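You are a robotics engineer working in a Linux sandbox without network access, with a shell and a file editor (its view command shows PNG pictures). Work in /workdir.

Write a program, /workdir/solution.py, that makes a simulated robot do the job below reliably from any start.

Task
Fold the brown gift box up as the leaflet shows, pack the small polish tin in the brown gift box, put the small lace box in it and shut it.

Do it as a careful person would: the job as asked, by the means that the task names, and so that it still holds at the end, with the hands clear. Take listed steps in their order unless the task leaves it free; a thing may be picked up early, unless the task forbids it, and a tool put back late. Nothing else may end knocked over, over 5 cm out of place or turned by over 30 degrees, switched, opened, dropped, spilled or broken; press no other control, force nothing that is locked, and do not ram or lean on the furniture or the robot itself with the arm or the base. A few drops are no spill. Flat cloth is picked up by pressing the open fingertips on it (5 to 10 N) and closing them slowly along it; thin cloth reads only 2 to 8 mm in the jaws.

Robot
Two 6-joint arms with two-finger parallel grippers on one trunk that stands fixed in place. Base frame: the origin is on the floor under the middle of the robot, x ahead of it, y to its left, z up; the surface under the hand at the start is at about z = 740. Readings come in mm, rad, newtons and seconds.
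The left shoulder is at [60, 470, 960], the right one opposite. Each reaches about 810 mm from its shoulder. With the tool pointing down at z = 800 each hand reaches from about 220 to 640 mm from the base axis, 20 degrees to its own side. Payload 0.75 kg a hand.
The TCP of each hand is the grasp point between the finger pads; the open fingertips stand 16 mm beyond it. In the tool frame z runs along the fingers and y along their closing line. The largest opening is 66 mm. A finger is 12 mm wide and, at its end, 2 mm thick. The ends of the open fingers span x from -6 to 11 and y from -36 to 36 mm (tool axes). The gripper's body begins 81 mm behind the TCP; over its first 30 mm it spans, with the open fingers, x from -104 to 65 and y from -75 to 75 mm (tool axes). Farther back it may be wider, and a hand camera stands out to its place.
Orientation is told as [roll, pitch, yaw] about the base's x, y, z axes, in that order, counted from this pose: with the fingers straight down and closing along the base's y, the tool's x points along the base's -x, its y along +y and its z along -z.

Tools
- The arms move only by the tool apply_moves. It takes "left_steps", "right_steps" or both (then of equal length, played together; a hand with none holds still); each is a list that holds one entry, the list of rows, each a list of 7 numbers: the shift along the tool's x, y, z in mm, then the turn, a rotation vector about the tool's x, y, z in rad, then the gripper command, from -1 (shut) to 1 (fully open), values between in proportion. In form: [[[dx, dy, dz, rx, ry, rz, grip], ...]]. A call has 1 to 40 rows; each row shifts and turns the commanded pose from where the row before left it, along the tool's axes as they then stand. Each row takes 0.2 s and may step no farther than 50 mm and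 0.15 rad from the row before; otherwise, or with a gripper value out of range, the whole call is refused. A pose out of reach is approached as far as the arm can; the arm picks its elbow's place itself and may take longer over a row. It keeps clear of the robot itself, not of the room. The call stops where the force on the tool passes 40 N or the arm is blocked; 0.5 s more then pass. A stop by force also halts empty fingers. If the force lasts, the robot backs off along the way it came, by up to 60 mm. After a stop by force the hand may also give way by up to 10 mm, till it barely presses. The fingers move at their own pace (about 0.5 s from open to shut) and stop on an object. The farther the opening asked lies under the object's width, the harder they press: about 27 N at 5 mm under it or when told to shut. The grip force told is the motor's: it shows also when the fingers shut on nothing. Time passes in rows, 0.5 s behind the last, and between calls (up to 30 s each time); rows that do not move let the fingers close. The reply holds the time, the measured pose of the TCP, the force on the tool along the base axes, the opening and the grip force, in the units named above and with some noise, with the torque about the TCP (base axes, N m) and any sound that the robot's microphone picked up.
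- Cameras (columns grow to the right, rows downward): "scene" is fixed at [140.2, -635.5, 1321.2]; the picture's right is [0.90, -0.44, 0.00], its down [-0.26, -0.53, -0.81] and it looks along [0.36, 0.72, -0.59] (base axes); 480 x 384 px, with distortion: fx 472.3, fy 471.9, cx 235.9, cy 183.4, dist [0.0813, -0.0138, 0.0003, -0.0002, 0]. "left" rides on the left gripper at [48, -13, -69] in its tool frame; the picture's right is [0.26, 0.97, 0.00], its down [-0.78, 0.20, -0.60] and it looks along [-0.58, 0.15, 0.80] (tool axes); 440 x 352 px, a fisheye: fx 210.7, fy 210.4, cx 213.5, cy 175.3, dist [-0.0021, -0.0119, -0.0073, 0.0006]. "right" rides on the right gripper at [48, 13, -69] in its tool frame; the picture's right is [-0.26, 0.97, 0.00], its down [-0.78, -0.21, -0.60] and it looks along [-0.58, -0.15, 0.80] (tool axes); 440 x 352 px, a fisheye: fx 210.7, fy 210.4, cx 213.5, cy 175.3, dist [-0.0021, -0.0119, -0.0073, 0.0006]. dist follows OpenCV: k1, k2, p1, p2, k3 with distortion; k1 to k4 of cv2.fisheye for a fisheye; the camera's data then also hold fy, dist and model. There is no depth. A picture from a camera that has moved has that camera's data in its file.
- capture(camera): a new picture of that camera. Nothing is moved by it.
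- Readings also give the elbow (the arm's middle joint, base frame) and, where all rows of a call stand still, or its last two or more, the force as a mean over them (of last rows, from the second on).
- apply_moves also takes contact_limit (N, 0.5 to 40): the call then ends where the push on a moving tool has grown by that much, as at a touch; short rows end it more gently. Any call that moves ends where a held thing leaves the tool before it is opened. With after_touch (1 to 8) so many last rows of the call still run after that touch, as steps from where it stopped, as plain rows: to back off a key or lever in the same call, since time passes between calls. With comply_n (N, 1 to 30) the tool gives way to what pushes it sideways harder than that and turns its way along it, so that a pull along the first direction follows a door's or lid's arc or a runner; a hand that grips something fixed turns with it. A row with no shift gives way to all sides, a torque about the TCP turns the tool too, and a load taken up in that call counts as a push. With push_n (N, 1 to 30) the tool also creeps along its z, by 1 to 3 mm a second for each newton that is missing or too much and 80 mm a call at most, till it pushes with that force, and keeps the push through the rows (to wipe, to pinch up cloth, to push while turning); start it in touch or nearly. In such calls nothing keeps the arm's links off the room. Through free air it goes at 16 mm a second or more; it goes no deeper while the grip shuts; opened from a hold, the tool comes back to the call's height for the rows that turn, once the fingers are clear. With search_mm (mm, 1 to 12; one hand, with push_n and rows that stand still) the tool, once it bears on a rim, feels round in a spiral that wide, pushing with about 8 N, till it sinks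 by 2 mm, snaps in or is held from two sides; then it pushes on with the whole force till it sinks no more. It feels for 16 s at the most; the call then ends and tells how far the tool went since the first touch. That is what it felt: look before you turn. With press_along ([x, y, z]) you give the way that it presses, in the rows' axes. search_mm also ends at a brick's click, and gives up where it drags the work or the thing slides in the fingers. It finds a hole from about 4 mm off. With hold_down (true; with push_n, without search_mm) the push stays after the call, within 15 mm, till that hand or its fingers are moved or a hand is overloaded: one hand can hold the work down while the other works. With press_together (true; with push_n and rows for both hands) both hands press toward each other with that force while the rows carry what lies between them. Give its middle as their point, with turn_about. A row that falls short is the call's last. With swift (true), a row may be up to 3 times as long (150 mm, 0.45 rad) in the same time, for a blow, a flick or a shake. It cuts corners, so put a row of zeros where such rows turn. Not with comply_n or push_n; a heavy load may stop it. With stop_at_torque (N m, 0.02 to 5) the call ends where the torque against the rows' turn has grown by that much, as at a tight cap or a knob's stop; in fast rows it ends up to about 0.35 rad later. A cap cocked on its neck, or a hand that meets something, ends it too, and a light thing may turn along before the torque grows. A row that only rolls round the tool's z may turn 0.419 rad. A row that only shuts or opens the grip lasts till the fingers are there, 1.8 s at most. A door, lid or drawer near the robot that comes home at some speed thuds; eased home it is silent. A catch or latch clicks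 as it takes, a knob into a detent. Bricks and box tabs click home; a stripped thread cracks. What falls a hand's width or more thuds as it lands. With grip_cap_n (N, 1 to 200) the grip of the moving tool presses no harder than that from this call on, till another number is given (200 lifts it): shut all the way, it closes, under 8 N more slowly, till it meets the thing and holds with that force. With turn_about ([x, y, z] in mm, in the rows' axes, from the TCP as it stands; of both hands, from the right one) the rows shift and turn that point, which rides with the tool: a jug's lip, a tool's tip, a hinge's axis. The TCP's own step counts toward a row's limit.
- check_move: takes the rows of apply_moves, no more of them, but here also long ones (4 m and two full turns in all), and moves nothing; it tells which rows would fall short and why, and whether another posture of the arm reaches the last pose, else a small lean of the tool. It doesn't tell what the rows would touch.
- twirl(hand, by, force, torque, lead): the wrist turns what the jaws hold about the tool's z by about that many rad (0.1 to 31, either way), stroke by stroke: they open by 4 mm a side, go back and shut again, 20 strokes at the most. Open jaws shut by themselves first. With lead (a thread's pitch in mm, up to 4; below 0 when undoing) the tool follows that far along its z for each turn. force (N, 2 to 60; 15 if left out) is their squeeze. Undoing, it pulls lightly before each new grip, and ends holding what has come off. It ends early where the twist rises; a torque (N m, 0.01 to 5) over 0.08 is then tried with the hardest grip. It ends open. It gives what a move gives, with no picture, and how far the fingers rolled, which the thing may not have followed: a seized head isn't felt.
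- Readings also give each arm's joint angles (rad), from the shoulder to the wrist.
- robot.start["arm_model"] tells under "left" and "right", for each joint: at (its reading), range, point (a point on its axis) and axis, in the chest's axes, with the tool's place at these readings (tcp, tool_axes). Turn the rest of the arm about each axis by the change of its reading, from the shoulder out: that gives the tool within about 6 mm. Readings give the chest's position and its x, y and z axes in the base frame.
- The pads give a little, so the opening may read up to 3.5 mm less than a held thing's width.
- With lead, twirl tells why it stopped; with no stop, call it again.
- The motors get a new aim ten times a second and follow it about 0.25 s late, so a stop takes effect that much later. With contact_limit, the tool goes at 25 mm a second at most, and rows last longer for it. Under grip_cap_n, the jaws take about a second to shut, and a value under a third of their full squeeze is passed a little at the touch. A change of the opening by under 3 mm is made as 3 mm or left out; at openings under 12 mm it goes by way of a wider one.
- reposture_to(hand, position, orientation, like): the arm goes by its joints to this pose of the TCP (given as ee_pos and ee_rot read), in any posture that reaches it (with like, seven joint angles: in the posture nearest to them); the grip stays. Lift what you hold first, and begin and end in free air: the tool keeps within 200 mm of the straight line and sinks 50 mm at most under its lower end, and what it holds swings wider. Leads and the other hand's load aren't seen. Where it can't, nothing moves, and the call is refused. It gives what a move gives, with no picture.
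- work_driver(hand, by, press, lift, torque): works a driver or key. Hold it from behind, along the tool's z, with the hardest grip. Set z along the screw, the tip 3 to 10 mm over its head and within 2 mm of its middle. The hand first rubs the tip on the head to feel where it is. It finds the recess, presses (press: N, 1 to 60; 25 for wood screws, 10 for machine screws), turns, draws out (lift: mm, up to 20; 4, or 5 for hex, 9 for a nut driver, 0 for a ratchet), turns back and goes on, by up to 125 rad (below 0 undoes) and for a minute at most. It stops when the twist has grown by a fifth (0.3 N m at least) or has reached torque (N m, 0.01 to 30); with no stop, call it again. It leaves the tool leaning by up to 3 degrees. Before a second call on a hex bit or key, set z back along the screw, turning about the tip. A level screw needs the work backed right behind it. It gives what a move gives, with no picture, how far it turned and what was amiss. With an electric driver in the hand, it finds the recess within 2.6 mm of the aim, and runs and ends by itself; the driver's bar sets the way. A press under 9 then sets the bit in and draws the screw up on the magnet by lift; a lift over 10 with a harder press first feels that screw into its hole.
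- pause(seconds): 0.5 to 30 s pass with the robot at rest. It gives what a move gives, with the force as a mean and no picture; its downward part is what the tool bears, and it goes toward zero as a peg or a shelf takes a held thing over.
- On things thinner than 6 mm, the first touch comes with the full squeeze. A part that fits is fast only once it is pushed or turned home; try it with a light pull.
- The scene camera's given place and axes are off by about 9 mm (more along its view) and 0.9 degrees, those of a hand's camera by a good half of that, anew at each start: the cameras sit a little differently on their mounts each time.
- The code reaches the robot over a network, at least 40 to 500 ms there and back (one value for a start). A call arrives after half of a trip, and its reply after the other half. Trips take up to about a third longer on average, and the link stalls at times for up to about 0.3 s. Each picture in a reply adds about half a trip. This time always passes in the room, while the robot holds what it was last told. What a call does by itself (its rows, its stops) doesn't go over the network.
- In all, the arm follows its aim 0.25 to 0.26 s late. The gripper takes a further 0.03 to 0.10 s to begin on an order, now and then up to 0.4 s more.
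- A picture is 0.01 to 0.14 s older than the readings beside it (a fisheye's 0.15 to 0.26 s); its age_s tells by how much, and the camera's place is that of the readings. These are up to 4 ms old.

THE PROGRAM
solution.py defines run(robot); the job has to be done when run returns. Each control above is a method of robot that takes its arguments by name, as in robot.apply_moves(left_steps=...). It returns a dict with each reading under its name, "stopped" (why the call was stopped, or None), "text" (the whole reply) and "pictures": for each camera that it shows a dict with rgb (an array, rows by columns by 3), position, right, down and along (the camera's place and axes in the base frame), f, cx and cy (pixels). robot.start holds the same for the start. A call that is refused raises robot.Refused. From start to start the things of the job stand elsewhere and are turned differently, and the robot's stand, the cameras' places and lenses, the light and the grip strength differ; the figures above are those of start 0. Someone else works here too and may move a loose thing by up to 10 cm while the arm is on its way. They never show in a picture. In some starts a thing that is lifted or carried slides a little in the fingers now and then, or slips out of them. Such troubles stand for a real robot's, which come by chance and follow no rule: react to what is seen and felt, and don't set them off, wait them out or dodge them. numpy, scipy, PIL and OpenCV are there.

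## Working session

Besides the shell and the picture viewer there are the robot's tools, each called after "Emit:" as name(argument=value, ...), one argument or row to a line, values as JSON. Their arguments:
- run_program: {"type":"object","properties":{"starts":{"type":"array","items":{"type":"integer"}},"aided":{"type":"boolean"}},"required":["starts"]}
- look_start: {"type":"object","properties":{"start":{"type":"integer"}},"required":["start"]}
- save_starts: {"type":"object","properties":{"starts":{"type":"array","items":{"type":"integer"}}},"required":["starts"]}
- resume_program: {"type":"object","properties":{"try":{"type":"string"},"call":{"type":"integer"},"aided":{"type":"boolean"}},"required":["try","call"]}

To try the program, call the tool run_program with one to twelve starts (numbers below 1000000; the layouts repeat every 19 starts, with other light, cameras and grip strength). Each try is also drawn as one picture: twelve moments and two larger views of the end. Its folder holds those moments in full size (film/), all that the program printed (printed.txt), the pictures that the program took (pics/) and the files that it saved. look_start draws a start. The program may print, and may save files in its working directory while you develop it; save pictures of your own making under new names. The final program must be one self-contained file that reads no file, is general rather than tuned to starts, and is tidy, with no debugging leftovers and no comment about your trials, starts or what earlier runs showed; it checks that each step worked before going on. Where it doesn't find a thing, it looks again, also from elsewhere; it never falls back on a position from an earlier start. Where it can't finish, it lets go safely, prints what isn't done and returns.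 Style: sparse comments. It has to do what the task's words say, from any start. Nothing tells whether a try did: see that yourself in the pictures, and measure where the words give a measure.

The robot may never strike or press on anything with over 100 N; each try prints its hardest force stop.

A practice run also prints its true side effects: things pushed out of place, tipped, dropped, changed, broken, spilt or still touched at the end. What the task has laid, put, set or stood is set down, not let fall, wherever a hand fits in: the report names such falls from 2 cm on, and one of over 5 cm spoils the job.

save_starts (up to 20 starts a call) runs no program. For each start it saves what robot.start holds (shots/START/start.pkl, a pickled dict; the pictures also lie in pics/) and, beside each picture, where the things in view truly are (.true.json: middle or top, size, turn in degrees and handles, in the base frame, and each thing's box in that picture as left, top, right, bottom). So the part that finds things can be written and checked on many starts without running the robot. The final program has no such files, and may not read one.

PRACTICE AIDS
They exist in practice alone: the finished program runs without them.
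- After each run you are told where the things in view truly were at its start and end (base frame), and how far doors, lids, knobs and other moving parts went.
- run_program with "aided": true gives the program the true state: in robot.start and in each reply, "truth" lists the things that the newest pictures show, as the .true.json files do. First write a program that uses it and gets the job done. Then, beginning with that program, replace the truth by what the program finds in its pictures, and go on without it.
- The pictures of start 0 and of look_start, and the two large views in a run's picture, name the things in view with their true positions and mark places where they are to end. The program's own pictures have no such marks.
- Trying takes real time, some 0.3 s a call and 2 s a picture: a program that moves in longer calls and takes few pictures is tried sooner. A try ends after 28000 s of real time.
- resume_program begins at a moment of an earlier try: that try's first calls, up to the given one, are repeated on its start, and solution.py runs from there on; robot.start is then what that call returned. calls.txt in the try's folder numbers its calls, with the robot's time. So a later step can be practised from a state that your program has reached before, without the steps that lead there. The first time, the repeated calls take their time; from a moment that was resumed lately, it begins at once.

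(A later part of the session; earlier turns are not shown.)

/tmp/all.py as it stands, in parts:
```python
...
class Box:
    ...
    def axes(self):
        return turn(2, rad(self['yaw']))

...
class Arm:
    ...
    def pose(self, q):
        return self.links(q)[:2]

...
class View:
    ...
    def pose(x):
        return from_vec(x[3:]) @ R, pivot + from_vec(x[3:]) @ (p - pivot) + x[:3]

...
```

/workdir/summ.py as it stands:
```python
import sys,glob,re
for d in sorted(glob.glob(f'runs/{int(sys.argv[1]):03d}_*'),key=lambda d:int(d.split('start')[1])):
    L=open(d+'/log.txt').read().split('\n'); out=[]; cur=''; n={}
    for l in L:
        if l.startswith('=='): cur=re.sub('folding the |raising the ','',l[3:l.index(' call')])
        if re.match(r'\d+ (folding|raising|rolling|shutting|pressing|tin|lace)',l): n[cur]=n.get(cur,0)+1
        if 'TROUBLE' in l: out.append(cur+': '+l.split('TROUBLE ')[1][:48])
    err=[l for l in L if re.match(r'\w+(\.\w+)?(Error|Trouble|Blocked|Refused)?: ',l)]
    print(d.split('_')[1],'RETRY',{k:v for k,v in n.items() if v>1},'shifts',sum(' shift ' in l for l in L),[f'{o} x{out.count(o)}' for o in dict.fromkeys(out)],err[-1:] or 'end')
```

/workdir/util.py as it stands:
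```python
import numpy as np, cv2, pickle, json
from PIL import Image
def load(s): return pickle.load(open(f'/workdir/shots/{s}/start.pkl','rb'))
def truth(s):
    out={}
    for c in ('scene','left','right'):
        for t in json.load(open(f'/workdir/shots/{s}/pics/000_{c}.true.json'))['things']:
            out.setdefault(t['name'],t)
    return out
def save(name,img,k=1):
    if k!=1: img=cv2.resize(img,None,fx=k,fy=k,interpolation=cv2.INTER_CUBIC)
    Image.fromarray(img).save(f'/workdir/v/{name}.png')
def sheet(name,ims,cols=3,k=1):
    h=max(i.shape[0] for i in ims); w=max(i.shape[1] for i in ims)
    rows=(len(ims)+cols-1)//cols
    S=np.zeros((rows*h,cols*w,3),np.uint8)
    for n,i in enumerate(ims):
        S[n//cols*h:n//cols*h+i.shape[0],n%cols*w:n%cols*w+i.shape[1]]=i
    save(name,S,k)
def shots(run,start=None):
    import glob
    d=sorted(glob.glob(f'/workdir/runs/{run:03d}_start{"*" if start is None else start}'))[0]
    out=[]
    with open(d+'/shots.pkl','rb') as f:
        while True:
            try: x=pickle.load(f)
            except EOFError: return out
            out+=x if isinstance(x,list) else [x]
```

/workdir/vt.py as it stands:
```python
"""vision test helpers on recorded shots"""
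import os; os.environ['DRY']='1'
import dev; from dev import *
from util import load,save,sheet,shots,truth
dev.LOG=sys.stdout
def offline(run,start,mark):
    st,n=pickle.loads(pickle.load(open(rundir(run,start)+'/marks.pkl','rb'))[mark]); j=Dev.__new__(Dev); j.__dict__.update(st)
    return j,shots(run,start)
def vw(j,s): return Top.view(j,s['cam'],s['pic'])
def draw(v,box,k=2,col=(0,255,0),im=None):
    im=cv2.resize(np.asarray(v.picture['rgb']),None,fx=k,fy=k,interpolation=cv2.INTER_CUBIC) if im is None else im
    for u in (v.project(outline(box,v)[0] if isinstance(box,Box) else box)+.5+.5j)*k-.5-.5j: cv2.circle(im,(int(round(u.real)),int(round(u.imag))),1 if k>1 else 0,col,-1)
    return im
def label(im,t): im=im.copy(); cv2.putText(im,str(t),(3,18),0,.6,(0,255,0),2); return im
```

Emit:
run_program(
  starts=[39,41,42,45,49,51,53,56],
  aided=true,
)

```text
start 39: the program ran to its end; ended at 1372 s after 445 calls; force stops 0; side effects: none; picture: runs/063_start39/film.png
truly, at the start (base frame, mm): brown gift box middle [440.0, -14.0, 741.0], turned -165.0 degrees; small polish tin middle [387.0, 274.0, 749.0], turned -74.0 degrees; brown gift box inside top [441.0, -15.0, 743.0], turned -165.0 degrees; small lace box middle [590.0, 243.0, 749.0], turned -89.0 degrees; shoe cream jar middle [428.0, 405.0, 766.0], turned -85.0 degrees; brown gift box inner wall middle [401.0, 126.0, 741.0], turned to 0.0 degrees (shut 90.0, open 0.0); brown gift box wall top middle [409.0, 100.0, 741.0], turned to -0.0 degrees (shut 90.0, open 0.0); shoe cream jar middle [513.0, 405.0, 766.0], turned -100.0 degrees; brown gift box front wall middle [416.0, 74.0, 741.0], turned to -0.0 degrees (shut 90.0, open 0.0); brown gift box right front ear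 middle [309.0, 46.0, 741.0], turned to -0.0 degrees (shut 90.0, open 0.0); foot rest middle [453.0, 490.0, 753.0], turned 0.0 degrees; brown gift box left front ear middle [522.0, 105.0, 741.0], turned to -0.0 degrees (shut 90.0, open 0.0); shoe cream jar middle [598.0, 405.0, 766.0], turned -70.0 degrees
truly, at the end (base frame, mm): brown gift box right side middle [345.0, 116.0, 766.0], turned to 89.7 degrees (shut 90.0, open 0.0); brown gift box right lid wing middle [348.0, 107.0, 769.0], turned to 100.8 degrees (shut 90.0, open 0.0); brown gift box back wall middle [369.0, 8.0, 766.0], turned to 87.6 degrees (shut 90.0, open 0.0); brown gift box lid middle [408.0, 55.0, 787.0], turned to 95.1 degrees (shut 90.0, open 0.0); brown gift box wall top middle [453.0, 109.0, 790.0], turned to 89.4 degrees (shut 90.0, open 0.0); brown gift box inner wall middle [450.0, 106.0, 766.0], turned to 89.7 degrees (shut 90.0, open 0.0); brown gift box left side middle [478.0, 5.0, 766.0], turned to 90.2 degrees (shut 90.0, open 0.0); shoe cream jar middle [428.0, 405.0, 766.0], turned -85.0 degrees; shoe cream jar middle [513.0, 405.0, 766.0], turned -100.0 degrees; foot rest middle [453.0, 490.0, 753.0], turned 0.0 degrees; shoe cream jar middle [598.0, 405.0, 766.0], turned -70.0 degrees
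truly, parts that move: brown gift box inner wall turns from 90 (shut) to 0 (open) degrees: 0 at the start, 0 to 111.6 on the way, 89.7 at the end; brown gift box wall top turns from 90 (shut) to 0 (open) degrees: -0 at the start, -0 to 97.7 on the way, 89.4 at the end; brown gift box front wall turns from 90 (shut) to 0 (open) degrees: -0 at the start, -0 to 90.6 on the way, 89.4 at the end; brown gift box right front ear turns from 90 (shut) to 0 (open) degrees: -0 at the start, -76.7 to 154.9 on the way, 89.6 at the end; brown gift box left front ear turns from 90 (shut) to 0 (open) degrees: -0 at the start, -71.8 to 153.4 on the way, 89.6 at the end; brown gift box left side turns from 90 (shut) to 0 (open) degrees: 0 at the start, 0 to 158.7 on the way, 90.2 at the end; brown gift box back wall turns from 90 (shut) to 0 (open) degrees: -0 at the start, -3 to 90.6 on the way, 87.6 at the end; brown gift box right side turns from 90 (shut) to 0 (open) degrees: 0 at the start, 0 to 160.2 on the way, 89.7 at the end

start 41: the program ran to its end; ended at 1666 s after 492 calls; force stops 0; side effects: none; picture: runs/063_start41/film.png
truly, at the start (base frame, mm): brown gift box middle [388.0, 60.0, 741.0], turned -166.0 degrees; small polish tin middle [363.0, 293.0, 749.0], turned -92.0 degrees; brown gift box inside top [389.0, 58.0, 743.0], turned -166.0 degrees; small lace box middle [485.0, 304.0, 749.0], turned -83.0 degrees; shoe cream jar middle [378.0, 455.0, 766.0], turned -85.0 degrees; shoe cream jar middle [463.0, 455.0, 766.0], turned -100.0 degrees; foot rest middle [403.0, 540.0, 753.0], turned 0.0 degrees; brown gift box right back ear middle [302.0, -54.0, 741.0], turned to 0.0 degrees (shut 90.0, open 0.0); shoe cream jar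 middle [548.0, 455.0, 766.0], turned -70.0 degrees; brown gift box back wall middle [410.0, -28.0, 741.0], turned to -0.0 degrees (shut 90.0, open 0.0); brown gift box right lid wing middle [334.0, -137.0, 741.0], turned to 0.0 degrees (shut 90.0, open 0.0); brown gift box lid middle [430.0, -111.0, 741.0], turned to -0.0 degrees (shut 90.0, open 0.0); brown gift box right side middle [281.0, 34.0, 741.0], turned to 0.0 degrees (shut 90.0, open 0.0); thumb nut middle [528.0, 540.0, 747.0], turned 0.0 degrees; brown gift box left back ear middle [517.0, -2.0, 741.0], turned to 0.0 degrees (shut 90.0, open 0.0); brown gift box lid flap middle [449.0, -190.0, 741.0], turned to 0.0 degrees (shut 90.0, open 0.0)
truly, at the end (base frame, mm): brown gift box right lid wing middle [349.0, 109.0, 770.0], turned to 99.7 degrees (shut 90.0, open 0.0); brown gift box right side middle [346.0, 118.0, 766.0], turned to 89.9 degrees (shut 90.0, open 0.0); brown gift box back wall middle [376.0, 12.0, 766.0], turned to 87.5 degrees (shut 90.0, open 0.0); brown gift box lid middle [412.0, 61.0, 788.0], turned to 93.8 degrees (shut 90.0, open 0.0); brown gift box wall top middle [453.0, 118.0, 790.0], turned to 89.5 degrees (shut 90.0, open 0.0); brown gift box lid flap middle [448.0, 112.0, 767.0], turned to 85.9 degrees (shut 90.0, open 0.0); brown gift box inner wall middle [451.0, 115.0, 766.0], turned to 89.6 degrees (shut 90.0, open 0.0); brown gift box front wall middle [455.0, 121.0, 766.0], turned to 89.4 degrees (shut 90.0, open 0.0); brown gift box left side middle [486.0, 16.0, 766.0], turned to 90.1 degrees (shut 90.0, open 0.0); shoe cream jar middle [378.0, 455.0, 766.0], turned -85.0 degrees; shoe cream jar middle [463.0, 455.0, 766.0], turned -100.0 degrees; shoe cream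 jar middle [548.0, 455.0, 766.0], turned -70.0 degrees; foot rest middle [403.0, 540.0, 753.0], turned 0.0 degrees
truly, parts that move: brown gift box right back ear turns from 90 (shut) to 0 (open) degrees: 0 at the start, -75.2 to 154.8 on the way, 89.4 at the end; brown gift box back wall turns from 90 (shut) to 0 (open) degrees: -0 at the start, -1.8 to 90.6 on the way, 87.5 at the end; brown gift box right lid wing turns from 90 (shut) to 0 (open) degrees: 0 at the start, 0 to 167.1 on the way, 99.7 at the end; brown gift box lid turns from 90 (shut) to 0 (open) degrees: -0 at the start, -0 to 93.8 on the way, 93.8 at the end; brown gift box right side turns from 90 (shut) to 0 (open) degrees: 0 at the start, 0 to 159.8 on the way, 89.9 at the end; brown gift box left back ear turns from 90 (shut) to 0 (open) degrees: 0 at the start, -71.1 to 154.1 on the way, 89.4 at the end; brown gift box lid flap turns from 90 (shut) to 0 (open) degrees: 0 at the start, 0 to 125 on the way, 85.9 at the end; brown gift box left front ear turns from 90 (shut) to 0 (open) degrees: -0 at the start, -71.1 to 154.3 on the way, 89.6 at the end

start 42: the program ran to its end; ended at 1645 s after 486 calls; force stops 0; side effects: none; picture: runs/063_start42/film.png
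truly, at the start (base frame, mm): brown gift box middle [420.0, 23.0, 741.0], turned -155.0 degrees; small polish tin middle [380.0, 321.0, 749.0], turned -64.0 degrees; brown gift box inside top [420.0, 22.0, 743.0], turned -155.0 degrees; small lace box middle [484.0, 240.0, 749.0], turned -116.0 degrees; shoe cream jar middle [378.0, 455.0, 766.0], turned -85.0 degrees; shoe cream jar middle [463.0, 455.0, 766.0], turned -100.0 degrees; brown gift box right side middle [319.0, -23.0, 741.0], turned to 0.0 degrees (shut 90.0, open 0.0); brown gift box right front ear middle [281.0, 62.0, 741.0], turned to -0.0 degrees (shut 90.0, open 0.0); brown gift box right back ear middle [357.0, -105.0, 741.0], turned to 0.0 degrees (shut 90.0, open 0.0); foot rest middle [403.0, 540.0, 753.0], turned 0.0 degrees; brown gift box inner wall middle [359.0, 155.0, 741.0], turned to -0.0 degrees (shut 90.0, open 0.0); shoe cream jar middle [548.0, 455.0, 766.0], turned -70.0 degrees; brown gift box front wall middle [382.0, 106.0, 741.0], turned to -0.0 degrees (shut 90.0, open 0.0); brown gift box back wall middle [457.0, -59.0, 741.0], turned to -0.0 degrees (shut 90.0, open 0.0); brown gift box wall top middle [371.0, 131.0, 741.0], turned to -0.0 degrees (shut 90.0, open 0.0); brown gift box right lid wing middle [403.0, -181.0, 741.0], turned to 0.0 degrees (shut 90.0, open 0.0)
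truly, at the end (base frame, mm): brown gift box right side middle [334.0, 115.0, 766.0], turned to 91.3 degrees (shut 90.0, open 0.0); brown gift box wall top middle [441.0, 120.0, 790.0], turned to 90.1 degrees (shut 90.0, open 0.0); brown gift box back wall middle [368.0, 11.0, 766.0], turned to 87.6 degrees (shut 90.0, open 0.0); brown gift box lid middle [402.0, 61.0, 786.0], turned to 95.3 degrees (shut 90.0, open 0.0); brown gift box inner wall middle [439.0, 117.0, 766.0], turned to 89.1 degrees (shut 90.0, open 0.0); brown gift box front wall middle [443.0, 123.0, 766.0], turned to 89.4 degrees (shut 90.0, open 0.0); brown gift box left side middle [477.0, 19.0, 766.0], turned to 89.8 degrees (shut 90.0, open 0.0); shoe cream jar middle [378.0, 455.0, 766.0], turned -85.0 degrees; shoe cream jar middle [463.0, 455.0, 766.0], turned -100.0 degrees; shoe cream jar middle [548.0, 455.0, 766.0], turned -70.0 degrees; foot rest middle [403.0, 540.0, 753.0], turned 0.0 degrees; leaflet middle [713.0, 155.0, 873.0], turned -86.0 degrees
truly, parts that move: brown gift box right side turns from 90 (shut) to 0 (open) degrees: 0 at the start, 0 to 158.7 on the way, 91.3 at the end; brown gift box right front ear turns from 90 (shut) to 0 (open) degrees: -0 at the start, -72 to 155.7 on the way, 89.6 at the end; brown gift box right back ear turns from 90 (shut) to 0 (open) degrees: 0 at the start, -72 to 155.3 on the way, 90 at the end; brown gift box inner wall turns from 90 (shut) to 0 (open) degrees: -0 at the start, -0 to 111.8 on the way, 89.1 at the end; brown gift box front wall turns from 90 (shut) to 0 (open) degrees: -0 at the start, -0 to 90.5 on the way, 89.4 at the end; brown gift box back wall turns from 90 (shut) to 0 (open) degrees: -0 at the start, -1.9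 to 90.6 on the way, 87.6 at the end; brown gift box wall top turns from 90 (shut) to 0 (open) degrees: -0 at the start, -0 to 97.3 on the way, 90.1 at the end; brown gift box right lid wing turns from 90 (shut) to 0 (open) degrees: 0 at the start, 0 to 172 on the way, 95.1 at the end
pack: the lace box is not where it was

start 45: the program ran to its end; ended at 335 s after 109 calls; force stops 0; side effects: none; picture: runs/063_start45/film.png
truly, at the start (base frame, mm): brown gift box middle [437.0, 40.0, 741.0], turned -157.0 degrees; small polish tin middle [378.0, 273.0, 749.0], turned -73.0 degrees; brown gift box inside top [438.0, 39.0, 743.0], turned -157.0 degrees; small lace box middle [566.0, 232.0, 749.0], turned -99.0 degrees; brown gift box right back ear middle [370.0, -86.0, 741.0], turned to 0.0 degrees (shut 90.0, open 0.0); brown gift box right side middle [335.0, -3.0, 741.0], turned to 0.0 degrees (shut 90.0, open 0.0); brown gift box back wall middle [472.0, -43.0, 741.0], turned to -0.0 degrees (shut 90.0, open 0.0); brown gift box right lid wing middle [414.0, -164.0, 741.0], turned to 0.0 degrees (shut 90.0, open 0.0); brown gift box right front ear middle [299.0, 82.0, 741.0], turned to -0.0 degrees (shut 90.0, open 0.0); brown gift box lid middle [505.0, -122.0, 741.0], turned to -0.0 degrees (shut 90.0, open 0.0); brown gift box front wall middle [402.0, 124.0, 741.0], turned to -0.0 degrees (shut 90.0, open 0.0); brown gift box inner wall middle [381.0, 174.0, 741.0], turned to -0.0 degrees (shut 90.0, open 0.0); brown gift box wall top middle [391.0, 149.0, 741.0], turned to -0.0 degrees (shut 90.0, open 0.0); brown gift box left back ear middle [574.0, 0.0, 741.0], turned to 0.0 degrees (shut 90.0, open 0.0); brown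 gift box left side middle [539.0, 83.0, 741.0], turned to 0.0 degrees (shut 90.0, open 0.0); brown gift box lid flap middle [537.0, -197.0, 741.0], turned to 0.0 degrees (shut 90.0, open 0.0)
truly, at the end (base frame, mm): brown gift box middle [431.0, 50.0, 742.0], turned -157.0 degrees; small polish tin middle [378.0, 273.0, 749.0], turned -73.0 degrees; brown gift box inside top [431.0, 48.0, 743.0], turned -157.0 degrees; small lace box middle [566.0, 232.0, 749.0], turned -99.0 degrees; brown gift box right back ear middle [363.0, -76.0, 742.0], turned to 0.0 degrees (shut 90.0, open 0.0); brown gift box inner wall middle [375.0, 184.0, 742.0], turned to -0.0 degrees (shut 90.0, open 0.0); brown gift box wall top middle [385.0, 159.0, 742.0], turned to -0.0 degrees (shut 90.0, open 0.0); brown gift box right lid wing middle [407.0, -154.0, 746.0], turned to 0.0 degrees (shut 90.0, open 0.0); brown gift box front wall middle [396.0, 134.0, 742.0], turned to 0.0 degrees (shut 90.0, open 0.0); brown gift box right front ear middle [293.0, 93.0, 742.0], turned to -0.0 degrees (shut 90.0, open 0.0); brown gift box right side middle [329.0, 7.0, 742.0], turned to 0.0 degrees (shut 90.0, open 0.0); brown gift box lid middle [498.0, -113.0, 746.0], turned to 4.4 degrees (shut 90.0, open 0.0); brown gift box back wall middle [466.0, -34.0, 741.0], turned to -0.0 degrees (shut 90.0, open 0.0); brown gift box left front ear middle [497.0, 178.0, 742.0], turned to -0.0 degrees (shut 90.0, open 0.0); brown gift box lid flap middle [530.0, -187.0, 753.0], turned to 0.6 degrees (shut 90.0, open 0.0); brown gift box left side middle [533.0, 92.0, 742.0], turned to 0.0 degrees (shut 90.0, open 0.0)
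truly, parts that move: brown gift box right back ear turns from 90 (shut) to 0 (open) degrees: 0 at the start, 0 to 0 on the way, 0 at the end; brown gift box right side turns from 90 (shut) to 0 (open) degrees: 0 at the start, 0 to 0 on the way, 0 at the end; brown gift box back wall turns from 90 (shut) to 0 (open) degrees: -0 at the start, -0 to -0 on the way, -0 at the end; brown gift box right lid wing turns from 90 (shut) to 0 (open) degrees: 0 at the start, 0 to 0 on the way, 0 at the end; brown gift box right front ear turns from 90 (shut) to 0 (open) degrees: -0 at the start, -0 to -0 on the way, -0 at the end; brown gift box lid turns from 90 (shut) to 0 (open) degrees: -0 at the start, -0 to 4.6 on the way, 4.4 at the end; brown gift box front wall turns from 90 (shut) to 0 (open) degrees: -0 at the start, -0 to -0 on the way, 0 at the end; brown gift box inner wall turns from 90 (shut) to 0 (open) degrees: -0 at the start, -0 to -0 on the way, -0 at the end

start 49: the program ran to its end; ended at 1361 s after 426 calls; force stops 0; side effects: none; picture: runs/063_start49/film.png
truly, at the start (base frame, mm): brown gift box middle [445.0, 28.0, 741.0], turned 153.0 degrees; small polish tin middle [405.0, 280.0, 749.0], turned -75.0 degrees; brown gift box inside top [444.0, 26.0, 743.0], turned 153.0 degrees; small lace box middle [537.0, 282.0, 749.0], turned -76.0 degrees; shoe cream jar middle [428.0, 405.0, 766.0], turned -85.0 degrees; brown gift box right back ear middle [305.0, -2.0, 741.0], turned to 0.0 degrees (shut 90.0, open 0.0); brown gift box right lid wing middle [274.0, -86.0, 741.0], turned to 0.0 degrees (shut 90.0, open 0.0); shoe cream jar middle [513.0, 405.0, 766.0], turned -100.0 degrees; brown gift box right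 front ear middle [389.0, 161.0, 741.0], turned to -0.0 degrees (shut 90.0, open 0.0); brown gift box right side middle [346.0, 79.0, 741.0], turned to -0.0 degrees (shut 90.0, open 0.0); brown gift box back wall middle [403.0, -53.0, 741.0], turned to -0.0 degrees (shut 90.0, open 0.0); brown gift box lid middle [364.0, -129.0, 741.0], turned to -0.0 degrees (shut 90.0, open 0.0); foot rest middle [453.0, 490.0, 753.0], turned 0.0 degrees; brown gift box inner wall middle [511.0, 157.0, 741.0], turned to -0.0 degrees (shut 90.0, open 0.0); brown gift box lid flap middle [327.0, -201.0, 741.0], turned to 0.0 degrees (shut 90.0, open 0.0); brown gift box wall top middle [499.0, 133.0, 741.0], turned to -0.0 degrees (shut 90.0, open 0.0)
truly, at the end (base frame, mm): brown gift box middle [414.0, 59.0, 741.0], turned 143.0 degrees; brown gift box right lid wing middle [348.0, 103.0, 771.0], turned to 98.9 degrees (shut 90.0, open 0.0); brown gift box right side middle [345.0, 111.0, 766.0], turned to 89.5 degrees (shut 90.0, open 0.0); brown gift box back wall middle [374.0, 5.0, 766.0], turned to 87.5 degrees (shut 90.0, open 0.0); brown gift box lid middle [410.0, 53.0, 789.0], turned to 93.4 degrees (shut 90.0, open 0.0); brown gift box wall top middle [453.0, 110.0, 790.0], turned to 90.0 degrees (shut 90.0, open 0.0); brown gift box inner wall middle [450.0, 107.0, 766.0], turned to 89.1 degrees (shut 90.0, open 0.0); brown gift box front wall middle [455.0, 112.0, 766.0], turned to 89.4 degrees (shut 90.0, open 0.0); brown gift box left side middle [484.0, 7.0, 766.0], turned to 89.3 degrees (shut 90.0, open 0.0); shoe cream jar middle [428.0, 405.0, 766.0], turned -85.0 degrees; shoe cream jar middle [513.0, 405.0, 766.0], turned -100.0 degrees; foot rest middle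 [453.0, 490.0, 753.0], turned 0.0 degrees; shoe cream jar middle [598.0, 405.0, 766.0], turned -70.0 degrees
truly, parts that move: brown gift box right back ear turns from 90 (shut) to 0 (open) degrees: 0 at the start, -69.3 to 154.4 on the way, 89.4 at the end; brown gift box right lid wing turns from 90 (shut) to 0 (open) degrees: 0 at the start, 0 to 166 on the way, 98.9 at the end; brown gift box right front ear turns from 90 (shut) to 0 (open) degrees: -0 at the start, -69.3 to 154.9 on the way, 89.6 at the end; brown gift box right side turns from 90 (shut) to 0 (open) degrees: -0 at the start, -0 to 157.9 on the way, 89.5 at the end; brown gift box back wall turns from 90 (shut) to 0 (open) degrees: -0 at the start, -2 to 90.6 on the way, 87.5 at the end; brown gift box lid turns from 90 (shut) to 0 (open) degrees: -0 at the start, -0 to 93.4 on the way, 93.4 at the end; brown gift box inner wall turns from 90 (shut) to 0 (open) degrees: -0 at the start, -0 to 110.2 on the way, 89.1 at the end; brown gift box lid flap turns from 90 (shut) to 0 (open) degrees: 0 at the start, 0 to 124.7 on the way, 86.3 at the end

start 51: the program ran to its end; ended at 1541 s after 472 calls; force stops 1, the hardest at 40 N; side effects: none; picture: runs/063_start51/film.png
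truly, at the start (base frame, mm): brown gift box middle [486.0, 26.0, 741.0], turned -179.0 degrees; small polish tin middle [333.0, 327.0, 749.0], turned -91.0 degrees; brown gift box inside top [486.0, 25.0, 743.0], turned -179.0 degrees; small lace box middle [501.0, 317.0, 749.0], turned -102.0 degrees; shoe cream jar middle [378.0, 455.0, 766.0], turned -85.0 degrees; shoe cream jar middle [463.0, 455.0, 766.0], turned -100.0 degrees; foot rest middle [403.0, 540.0, 753.0], turned 0.0 degrees; shoe cream jar middle [548.0, 455.0, 766.0], turned -70.0 degrees; brown gift box inner wall middle [485.0, 171.0, 741.0], turned to -0.0 degrees (shut 90.0, open 0.0); thumb nut middle [528.0, 540.0, 747.0], turned 0.0 degrees; brown gift box right front ear middle [375.0, 118.0, 741.0], turned to -0.0 degrees (shut 90.0, open 0.0); brown gift box wall top middle [485.0, 145.0, 741.0], turned to -0.0 degrees (shut 90.0, open 0.0); brown gift box front wall middle [485.0, 117.0, 741.0], turned to -0.0 degrees (shut 90.0, open 0.0); top rail middle [463.0, 630.0, 751.0], turned 0.0 degrees; thumb nut middle [588.0, 540.0, 747.0], turned 0.0 degrees; brown gift box right side middle [376.0, 25.0, 741.0], turned to 0.0 degrees (shut 90.0, open 0.0)
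truly, at the end (base frame, mm): brown gift box right lid wing middle [364.0, 98.0, 771.0], turned to 98.9 degrees (shut 90.0, open 0.0); brown gift box right side middle [360.0, 105.0, 766.0], turned to 90.5 degrees (shut 90.0, open 0.0); brown gift box back wall middle [391.0, 0.0, 766.0], turned to 87.5 degrees (shut 90.0, open 0.0); brown gift box lid middle [426.0, 49.0, 789.0], turned to 93.2 degrees (shut 90.0, open 0.0); brown gift box wall top middle [468.0, 106.0, 789.0], turned to 92.0 degrees (shut 90.0, open 0.0); brown gift box inner wall middle [465.0, 103.0, 766.0], turned to 87.2 degrees (shut 90.0, open 0.0); brown gift box front wall middle [469.0, 109.0, 766.0], turned to 89.4 degrees (shut 90.0, open 0.0); brown gift box left side middle [501.0, 4.0, 766.0], turned to 90.0 degrees (shut 90.0, open 0.0); shoe cream jar middle [378.0, 455.0, 766.0], turned -85.0 degrees; shoe cream jar middle [463.0, 455.0, 766.0], turned -100.0 degrees; shoe cream jar middle [548.0, 455.0, 766.0], turned -70.0 degrees
truly, parts that move: brown gift box inner wall turns from 90 (shut) to 0 (open) degrees: -0 at the start, -0 to 111.9 on the way, 87.2 at the end; brown gift box right front ear turns from 90 (shut) to 0 (open) degrees: -0 at the start, -73.7 to 156.9 on the way, 89.6 at the end; brown gift box wall top turns from 90 (shut) to 0 (open) degrees: -0 at the start, -0 to 97.4 on the way, 92 at the end; brown gift box front wall turns from 90 (shut) to 0 (open) degrees: -0 at the start, -0.7 to 90.4 on the way, 89.4 at the end; brown gift box right side turns from 90 (shut) to 0 (open) degrees: 0 at the start, 0 to 159.3 on the way, 90.5 at the end; brown gift box left front ear turns from 90 (shut) to 0 (open) degrees: -0 at the start, -36.7 to 153.3 on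 the way, 89.6 at the end; brown gift box left side turns from 90 (shut) to 0 (open) degrees: 0 at the start, 0 to 148.7 on the way, 90 at the end; brown gift box back wall turns from 90 (shut) to 0 (open) degrees: -0 at the start, -1.9 to 90.6 on the way, 87.5 at the end
roll: stopped in row 1 (right hand): the force on the tool passed its limit at 40 N (the readings are from after the stop); the commanded pose is now the measured one

start 53: the program ran to its end; ended at 1601 s after 549 calls; force stops 0; side effects: none; picture: runs/063_start53/film.png
truly, at the start (base frame, mm): brown gift box middle [468.0, 44.0, 741.0], turned 164.0 degrees; small polish tin middle [379.0, 289.0, 749.0], turned -85.0 degrees; brown gift box inside top [468.0, 43.0, 743.0], turned 164.0 degrees; small lace box middle [497.0, 310.0, 749.0], turned -95.0 degrees; shoe cream jar middle [378.0, 455.0, 766.0], turned -85.0 degrees; shoe cream jar middle [463.0, 455.0, 766.0], turned -100.0 degrees; brown gift box right front ear middle [388.0, 164.0, 741.0], turned to -0.0 degrees (shut 90.0, open 0.0); shoe cream jar middle [548.0, 455.0, 766.0], turned -70.0 degrees; brown gift box right back ear middle [337.0, -11.0, 741.0], turned to 0.0 degrees (shut 90.0, open 0.0); brown gift box inner wall middle [509.0, 184.0, 741.0], turned to -0.0 degrees (shut 90.0, open 0.0); foot rest middle [403.0, 540.0, 753.0], turned 0.0 degrees; brown gift box right lid wing middle [322.0, -99.0, 741.0], turned to 0.0 degrees (shut 90.0, open 0.0); brown gift box right side middle [362.0, 76.0, 741.0], turned to 0.0 degrees (shut 90.0, open 0.0); brown gift box wall top middle [502.0, 158.0, 741.0], turned to -0.0 degrees (shut 90.0, open 0.0); brown gift box front wall middle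 [494.0, 132.0, 741.0], turned to -0.0 degrees (shut 90.0, open 0.0); brown gift box back wall middle [443.0, -43.0, 741.0], turned to -0.0 degrees (shut 90.0, open 0.0)
truly, at the end (base frame, mm): brown gift box right lid wing middle [342.0, 109.0, 771.0], turned to 100.7 degrees (shut 90.0, open 0.0); brown gift box right side middle [338.0, 117.0, 766.0], turned to 89.4 degrees (shut 90.0, open 0.0); brown gift box lid middle [400.0, 56.0, 788.0], turned to 93.5 degrees (shut 90.0, open 0.0); brown gift box back wall middle [361.0, 10.0, 766.0], turned to 87.5 degrees (shut 90.0, open 0.0); brown gift box wall top middle [446.0, 110.0, 790.0], turned to 87.0 degrees (shut 90.0, open 0.0); brown gift box lid flap middle [440.0, 104.0, 768.0], turned to 86.2 degrees (shut 90.0, open 0.0); brown gift box inner wall middle [443.0, 107.0, 766.0], turned to 92.1 degrees (shut 90.0, open 0.0); brown gift box front wall middle [448.0, 112.0, 766.0], turned to 89.4 degrees (shut 90.0, open 0.0); brown gift box left side middle [471.0, 5.0, 766.0], turned to 89.4 degrees (shut 90.0, open 0.0); shoe cream jar middle [378.0, 455.0, 766.0], turned -85.0 degrees; shoe cream jar middle [463.0, 455.0, 766.0], turned -100.0 degrees; shoe cream jar middle [548.0, 455.0, 766.0], turned -70.0 degrees; foot rest middle [403.0, 540.0, 753.0], turned 0.0 degrees
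truly, parts that move: brown gift box right front ear turns from 90 (shut) to 0 (open) degrees: -0 at the start, -71.8 to 156 on the way, 89.6 at the end; brown gift box right back ear turns from 90 (shut) to 0 (open) degrees: 0 at the start, -71.8 to 155.6 on the way, 89.5 at the end; brown gift box inner wall turns from 90 (shut) to 0 (open) degrees: -0 at the start, -0 to 111.6 on the way, 92.1 at the end; brown gift box right lid wing turns from 90 (shut) to 0 (open) degrees: 0 at the start, 0 to 169.4 on the way, 100.7 at the end; brown gift box right side turns from 90 (shut) to 0 (open) degrees: 0 at the start, 0 to 158.6 on the way, 89.4 at the end; brown gift box wall top turns from 90 (shut) to 0 (open) degrees: -0 at the start, -0 to 97.6 on the way, 87 at the end; brown gift box front wall turns from 90 (shut) to 0 (open) degrees: -0 at the start, -0.9 to 90.6 on the way, 89.4 at the end; brown gift box back wall turns from 90 (shut) to 0 (open) degrees: -0 at the start, -2.7 to 90.6 on the way, 87.5 at the end
pack: the lace box is not in the jaws

start 56: the program ran to its end; ended at 1407 s after 478 calls; force stops 0; side effects: none; picture: runs/063_start56/film.png
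truly, at the start (base frame, mm): brown gift box middle [473.0, 57.0, 741.0], turned -172.0 degrees; small polish tin middle [339.0, 291.0, 749.0], turned -99.0 degrees; brown gift box inside top [473.0, 56.0, 743.0], turned -172.0 degrees; small lace box middle [448.0, 306.0, 749.0], turned -81.0 degrees; brown gift box right side middle [363.0, 43.0, 741.0], turned to 0.0 degrees (shut 90.0, open 0.0); brown gift box right back ear middle [375.0, -47.0, 741.0], turned to 0.0 degrees (shut 90.0, open 0.0); brown gift box right front ear middle [351.0, 134.0, 741.0], turned to -0.0 degrees (shut 90.0, open 0.0); brown gift box right lid wing middle [397.0, -134.0, 741.0], turned to 0.0 degrees (shut 90.0, open 0.0); shoe cream jar middle [378.0, 455.0, 766.0], turned -85.0 degrees; brown gift box back wall middle [485.0, -33.0, 741.0], turned to -0.0 degrees (shut 90.0, open 0.0); brown gift box front wall middle [461.0, 147.0, 741.0], turned to -0.0 degrees (shut 90.0, open 0.0); brown gift box wall top middle [457.0, 174.0, 741.0], turned to -0.0 degrees (shut 90.0, open 0.0); shoe cream jar middle [463.0, 455.0, 766.0], turned -100.0 degrees; brown gift box inner wall middle [453.0, 201.0, 741.0], turned to -0.0 degrees (shut 90.0, open 0.0); brown gift box lid middle [496.0, -117.0, 741.0], turned to -0.0 degrees (shut 90.0, open 0.0); foot rest middle [403.0, 540.0, 753.0], turned 0.0 degrees
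truly, at the end (base frame, mm): brown gift box right lid wing middle [333.0, 111.0, 772.0], turned to 95.8 degrees (shut 90.0, open 0.0); brown gift box right side middle [330.0, 118.0, 766.0], turned to 89.3 degrees (shut 90.0, open 0.0); brown gift box lid middle [397.0, 62.0, 789.0], turned to 92.5 degrees (shut 90.0, open 0.0); brown gift box back wall middle [361.0, 13.0, 766.0], turned to 87.4 degrees (shut 90.0, open 0.0); brown gift box wall top middle [438.0, 120.0, 790.0], turned to 88.3 degrees (shut 90.0, open 0.0); brown gift box inner wall middle [435.0, 117.0, 766.0], turned to 90.9 degrees (shut 90.0, open 0.0); brown gift box front wall middle [440.0, 122.0, 766.0], turned to 89.4 degrees (shut 90.0, open 0.0); brown gift box left lid wing middle [462.0, 19.0, 772.0], turned to 101.6 degrees (shut 90.0, open 0.0); brown gift box left side middle [471.0, 18.0, 766.0], turned to 89.7 degrees (shut 90.0, open 0.0); shoe cream jar middle [378.0, 455.0, 766.0], turned -85.0 degrees; shoe cream jar middle [463.0, 455.0, 766.0], turned -100.0 degrees; shoe cream jar middle [548.0, 455.0, 766.0], turned -70.0 degrees; foot rest middle [403.0, 540.0, 753.0], turned 0.0 degrees
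truly, parts that move: brown gift box right side turns from 90 (shut) to 0 (open) degrees: 0 at the start, 0 to 156.3 on the way, 89.3 at the end; brown gift box right back ear turns from 90 (shut) to 0 (open) degrees: 0 at the start, -64.4 to 154.6 on the way, 89.4 at the end; brown gift box right front ear turns from 90 (shut) to 0 (open) degrees: -0 at the start, -64.4 to 155.6 on the way, 89.6 at the end; brown gift box right lid wing turns from 90 (shut) to 0 (open) degrees: 0 at the start, 0 to 161.4 on the way, 95.8 at the end; brown gift box back wall turns from 90 (shut) to 0 (open) degrees: -0 at the start, -1.8 to 90.6 on the way, 87.4 at the end; brown gift box front wall turns from 90 (shut) to 0 (open) degrees: -0 at the start, -1.5 to 90.6 on the way, 89.4 at the end; brown gift box wall top turns from 90 (shut) to 0 (open) degrees: -0 at the start, -0 to 97.7 on the way, 88.3 at the end; brown gift box inner wall turns from 90 (shut) to 0 (open) degrees: -0 at the start, -0 to 111.7 on the way, 90.9 at the end
pack: the tin is not in the jaws
```

```bash
cd /workdir && python3 summ.py 63; sed -n '/== raising the lid/,$p' runs/063_start45/log.txt | cut -c1-150 | head -24; for s in 39 41 42 49 51 53 56; do awk '/== raising the lid/{p=1} /== folding the left side/{p=0} p' runs/063_start$s/log.txt | grep 'touch\|top' | cut -c1-90 | tr '\n' ';'; echo; done
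```

```text
start39 RETRY {'left lid wing': 2} shifts 4 [] end
start41 RETRY {'back wall': 2} shifts 4 [] end
start42 RETRY {'back wall': 2, 'lace box': 2} shifts 5 ['lace box: the lace box is not where it was Le[-4  4  6] |  x1'] end
start45 RETRY {'lid': 4} shifts 0 [] ['dev.Trouble: raising the lid did not work']
start49 RETRY {'lid': 2} shifts 4 [] end
start51 RETRY {'lid': 2, 'back wall': 2} shifts 4 ['rolling the inner wall over: stopped in row 1 (right hand): the force on the  x1'] end
start53 RETRY {'lid': 3, 'back wall': 2, 'lace box': 2} shifts 4 ['lace box: the lace box is not in the jaws Le[ 3  1 -4] |  x1'] end
start56 RETRY {'lid': 2, 'back wall': 2, 'tin': 2} shifts 4 ['tin: the tin is not in the jaws Re[-1  5  0] |  x1'] end
== raising the lid call 45 t=0 cpu=60
45 raising the lid right 1.2 Re[ 0 -1  6] | 
50 fit 1 () 0.99 423 226.0 | #20 d(3 -1 -0.2)  | y=43
53 touch Le[ 5 -7 -1] | 
54 top Le[ 5 -7 -1] Re[  8 -11 -12] | lid=2
60 fit 2 () 0.93 1623 735.0 | #22 d(3 -2 -0.1)  | 
60 raising the lid right 1.0 Re[ 0 -4 -4] | 
65 fit 1 () 0.97 430 227.0 | #23 d(3 -1 -0.2)  | 
68 touch Le[ 2 -5 -1] | 
69 top Le[ 2 -5 -1] Re[  6 -10  -9] | 
75 fit 2 () 0.92 1621 750.0 | #25 d(3 -2 -0.1)  | 
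75 raising the lid right 1.0 | 
80 fit 1 () 0.93 444 227.0 | #26 d(3 -1 -0.1)  | 
85 touch Le[ 3 -4 -1] Re[  2 -18  -1] | 
86 top Le[ 3 -4 -1] Re[  6  -9 -11] | 
92 fit 2 () 0.94 1611 764.0 | #28 d(2 -2 -0.1)  | 
92 raising the lid right 1.0 | 
97 fit 1 () 0.86 486 227.0 | #29 d(3 -1 -0.2)  | 
102 touch Le[ 3 -4 -1] Re[  2 -17   3] | 
103 top Le[ 3 -4 -1] Re[ 4 -6 -6] | 
109 fit 2 () 0.93 1615 758.0 | #31 d(3 -2 -0.2)  | 
Traceback (most recent call last):
  File "/workdir/dev.py", line 102, in run
    try: f(robot)
50 touch Le[ 2 -4 -1] | ;51 top Le[ 2 -5 -1] | lid=53 lf=4;
97 touch Le[ 2 -5 -1] | ;98 top Le[ 2 -6  0] | lid=52 lf=5;
48 touch Le[ 1 -5 -2] | ;49 top Le[ 1 -6 -2] | lid=54 lf=4;
49 touch Le[ 3 -2 -2] | ;50 top Le[ 4 -3 -1] Re[ 2  1 -5] | lid=9;66 touch | ;67 top Le[ 2 -2 -2] Re[-3  3 -3] | lid=51 lf=6;
57 touch Le[ 3 -5 -2] | y=31;58 top Le[ 4 -5 -1] Re[ 7 -5 -7] | ;78 touch Le[ 4 -4 -1] | ;79 top Le[ 4 -5 -1] Re[ 4 -2 -8] | lid=54 lf=3;
84 touch Le[ 3 -2 -2] Re[ 0 -7  5] | ;85 top Le[ 3 -2 -2] Re[ 4 -2 -4] | ;105 touch Le[ 3 -3 -2] Re[-3 -2  2] | y=50;106 top Le[ 4 -3 -2] Re[ 3  0 -4] | ;127 touch Le[ 4 -3 -2] | y=54;128 top Le[ 5 -4 -3] Re[ 0  2 -4] | lid=52 lf=4;
56 touch Le[ 2 -4 -2] | ;57 top Le[ 3 -5 -2] Re[ 5 -7 -7] | lid=4;73 touch Le[ 4 -5 -2] | ;74 top Le[ 4 -5 -2] | lid=52 lf=4;
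```

```bash
cd /workdir && for s in 39 41 42 49 51 53 56; do echo "-- $s"; awk '/== folding the right lid wing/{p=1} /== tin/{p=0} p' runs/063_start$s/log.txt | grep ' top\| fit 1\|free' | sed 's/wt:[^ ]* //; s/iw:[^ ]* //; s/ [lr][fb]e[:=][^ ]*//g; s/fit 1 () //' | cut -c1-100 | tr '\n' ';'; awk '/== raising the back/{p=1} /== tin/{p=0} p' runs/063_start$s/log.txt | tail -1 | grep -o '|[^|]*$'; done
```

```text
-- 39
256 0.68 1350 341.0 | #47 d(6 -1 -0.7) | ;262 top Le[ 1 -4 -1] | rlw=164;283 top | lf=125;306 0.29 2280 -39.0 | #54 d(35 -23 -1.9) z:-0/6 rock:8/16 roll:-0/7 lid:6/13 llw:20/8 | ;312 top Le[6 2 2] Re[-1  3 -6] | x=392 yaw=150 z=15 rock=27 roll=23 llw=18;334 0.52 1448 231.0 | #59 d(4 2 -0.5) | ;340 top Le[ 2 -3 -1] | rock=8 roll=0 llw=161;356 top Le[-6 -2  0] | y=81 z=-49 rock=70 roll=-3 bw=77 ls=84;362 free | y=85 yaw=145 z=-28 rock=60 bw=45 lid=14 ls=90;| x=413 y=63 yaw=141 z=-0 rock=0 bw=36 lfe=95
-- 41
307 0.74 1132 344.0 | #68 d(-1 -2 -0.4) rlw:21/25 | ;313 top Le[ 4 -4  0] | rlw=163 Fl=31@312;334 top Le[ 7 -6 -1] | lf=105;359 0.62 905 169.0 | #75 d(-1 -4 -1.2) rock:9/13 lid:10/14 | ;365 top Le[ 8 -3  0] Re[ 1  2 -4] | llw=172;381 top Le[-4  6 -3] | x=435 y=104 yaw=145 z=-47 rock=78 roll=-4 bw=77 rs=89;387 free Re[-1  3 -2] | x=417 y=82 yaw=146 z=-25 rock=54 bw=39 lid=15 ls=90 llw=87;402 top | x=445 y=96 yaw=140 z=-47 rock=80 roll=-5 bw=79 lid=-0;408 free Le[3 3 2] | x=426 yaw=145 z=-29 rock=60 roll=-0 bw=45 lid=15 llw=87;| x=417 y=65 z=0 rock=-0 bw=37 lid=12 lfe=95 llw=103
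-- 42
258 0.88 351 110.0 | #46 d(-2 -1 0.2) | ;264 top Le[-3 -3 -4] | rlw=168;284 top Le[  2 -11  -2] | lf=97;309 0.73 1703 418.0 | #53 d(-0 -1 0.2) rlw:107/103 | ;315 top Le[ 8 -3 -3] Re[ 3  0 -3] | llw=169;331 top Le[-8 -3 -1] | x=406 y=92 yaw=155 z=-42 rock=66 roll=6 bw=70 lid=3 rs=89;337 free Le[2 4 1] Re[1 2 5] | y=82 yaw=143 z=-22 rock=52 roll=-3 lid=16;367 top Le[ 4 -3 -4] Re[ 1  4 -1] | x=429 y=111 z=-47 rock=79 roll=2 bw=79 lid=-0;373 free Le[2 3 1] | x=418 y=86 z=-26 rock=58 lid=16;| x=411 y=68 z=0 rock=-0 bw=36 lid=13 lfe=96
-- 49
273 0.71 1202 298.0 | #47 d(-3 0 0.2) | ;279 top Le[ 2 -6 -2] | rlw=162;300 top Le[ 3 -3 -1] | lf=112;324 0.31 2381 -55.0 | #54 d(25 -17 -1.4) z:-0/6 rock:7/16 roll:-0/6 lid:5/13 rlw:103/100 llw:20/13 |;330 top Le[ 5 -3 -1] Re[ 2  2 -2] | x=417 y=62 yaw=143 z=2 rock=9 roll=0 lid=10 llw=159;347 top Re[ 0  3 -1] | x=431 y=74 yaw=138 z=-50 rock=72 roll=-7 bw=79 ls=83;353 free Le[0 2 3] | x=430 y=80 yaw=143 z=-26 rock=61 bw=43 lid=17 ls=89 llw=96;| x=417 y=61 z=0 rock=-0 bw=38 lid=12 lfe=94 llw=100
-- 51
288 0.78 1010 354.0 | #55 d(-0 -1 -0.5) rlw:19/22 | ;294 top Le[ 3 -2 -1] | rlw=162 Fl=31@292;315 top Le[ 4 -1  0] | lf=126;340 0.69 692 122.0 | #62 d(0 -1 0.2) rock:8/13 lid:7/14 rlw:105/100 llw:19/24 | ;346 top Re[ 4  1 -1] | llw=162;363 top Le[-9 -1 -2] Re[ 4 -1 -1] | x=426 y=108 z=-46 rock=72 roll=-3 bw=74 rs=89 ls=87;369 free | x=414 y=76 yaw=144 z=-26 rock=55 roll=0 bw=41 lid=13 lf=66 rs=92 ls=90;384 top | x=442 y=83 yaw=140 z=-48 rock=75 roll=-2 bw=78 lid=-0;390 free | x=433 z=-31 rock=59 lid=12 ls=90;| x=430 y=55 z=0 rock=-0 bw=36 lfe=92
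-- 53
338 0.90 350 138.0 | #72 d(8 -3 -2.0) lid:8/12 lf:7/10 | ;344 top Le[-2 -2 -3] | rlw=165;363 top Le[ 4 -7 -2] | lf=101;386 0.48 1247 172.0 | #79 d(4 4 0.6) z:-0/6 llw:19/14 | ;392 top Le[ 6 -4 -4] | z=1 rock=8 roll=0 lid=10 llw=149;414 top Le[-7  2  0] | x=419 y=99 yaw=145 z=-46 rock=73 roll=-3 bw=74 rs=89 ls=85;420 free Le[ 4  2 -1] Re[-1 -1  4] | y=79 yaw=142 z=-28 rock=53 bw=41 lid=12 ls=89 llw=86;441 top Le[ 1  5 -1] Re[ 0  4 -2] | x=412 y=80 yaw=137 z=-48 rock=70 bw=79;447 free Le[3 3 1] | x=417 y=90 z=-31 rock=60 lid=12 llw=90;| x=405 y=64 z=0 rock=-0 bw=37 lfe=97 llw=93
-- 56
279 0.70 1141 342.0 | #51 d(9 -6 -0.6) | ;285 top Le[ 3 -6 -2] | rlw=158;305 top Le[ 5 -6 -2] | lf=108;330 0.71 1245 310.0 | #58 d(9 -4 -0.3) | ;336 top Le[ 6 -2 -2] Re[ 4  1 -2] | llw=166;352 top Le[-5  1 -1] Re[ 2  6 -2] | x=388 y=53 z=-45 rock=58 bw=78;358 free Le[1 3 5] Re[-1  3 -1] | x=403 y=85 yaw=146 z=-22 rock=57 roll=-1 lid=17 ls=90 llw=99;373 top Le[-1  2 -4] Re[ 1  7 -2] | x=410 z=-47 rock=69 roll=-4 bw=79 lid=-0;379 free Le[2 4 3] Re[-2  7  0] | y=91 z=-25 rock=60 lid=18;| x=404 y=70 z=0 rock=-0 bw=36 lid=11 lfe=95
```

```bash
cd /workdir && awk '/== folding the left lid wing/{p=1} /== raising the back/{p=0} p' runs/063_start39/log.txt | cut -c1-150 | head -8; cat > t4.py <<'E'
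from vt import *
a=shots(63,39)[54]; b=shots(63,49)[54]; c=shots(63,56)[58]
sheet('a',[np.asarray(x['pic']['rgb']) for x in (a,b,c)],3,1.1)
E
python3 t4.py
```

```text
== folding the left lid wing call 290 t=0 cpu=95
290 shift left [415.  60. 145.] 0.0 Le[ 1 -1 -3] Re[2 0 3] | 
299 fit 2 () 0.75 3292 730.0 | #53 d(5 -2 -0.5) wt:102/89 | x=410 y=62 yaw=146 lfe=95
299 folding the left lid wing right 1.4 Le[ 0 -3 -3] | 
305 held Re[-1 -1  5] | x=403 y=69 yaw=148 z=6 rock=16 roll=7 lid=13 rfe=93 llw=8
306 fit 1 () 0.29 2280 -39.0 | #54 d(35 -23 -1.9) z:-0/6 rock:8/16 roll:-0/7 wt:102/89 lid:6/13 llw:20/8 | 
312 top Le[6 2 2] Re[-1  3 -6] | x=392 yaw=150 z=15 rock=27 roll=23 llw=18
321 fit 2 () 0.74 3105 681.0 | #56 d(6 -2 -0.4) wt:101/89 rfe:93/90 | x=411 y=60 yaw=142 z=1 rock=-0 roll=-0 rfe=90 llw=9
```

View /workdir/v/a.png

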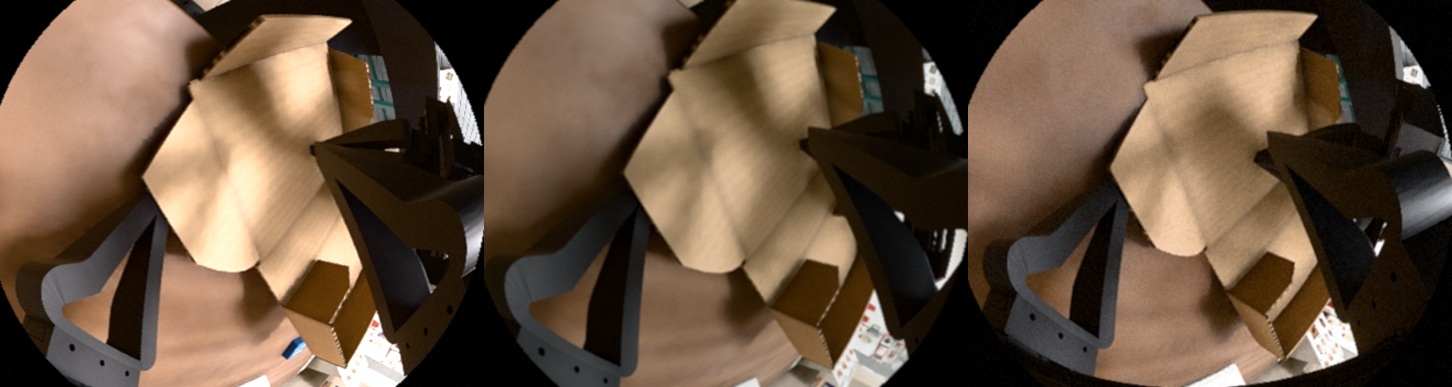

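```bash
cd /workdir && cat > t4.py <<'E'
from vt import *
for s,k in ((39,54),(49,54),(53,79),(41,75),(42,53),(51,62),(56,58)):
    j,S=offline(63,s,'folding the left lid wing'); x=S[k]; b=Box(0,0,0).but(x['prior']); A=b.axes(); o=b.at([0,0,0])
    out=[]
    for h in HANDS:
        p,R=j.arm[h].pose(x['q'][h]+j.arm[h].offset); out+=[((p-o)@A).round(),(R[:,2]@A).round(1)]
    print(s,*out, round(b['lid']))
E
python3 t4.py
```

```text
39 [  6. 157.   5.] [-0.2  0.1 -1. ] [-80. 198.  29.] [ 0.7 -0.  -0.7] 7
49 [  6. 156.   4.] [-0.2  0.1 -1. ] [-79. 198.  29.] [ 0.7 -0.  -0.7] 7
53 [  8. 184.   2.] [-0.2  0.  -1. ] [-81. 197.  30.] [ 0.7  0.  -0.7] 9
41 [ -9. 157.   5.] [-0.4  0.2 -0.9] [-81. 189.  25.] [ 0.7 -0.  -0.7] 10
42 [ -8. 156.   1.] [-0.2  0.1 -1. ] [-79. 197.  33.] [ 0.7 -0.  -0.7] 8
51 [  7. 158.   3.] [-0.2  0.1 -1. ] [-80. 189.  28.] [ 0.7 -0.  -0.7] 8
56 [-10. 158.   1.] [-0.2  0.1 -1. ] [-78. 199.  27.] [ 0.7 -0.  -0.7] 9
```

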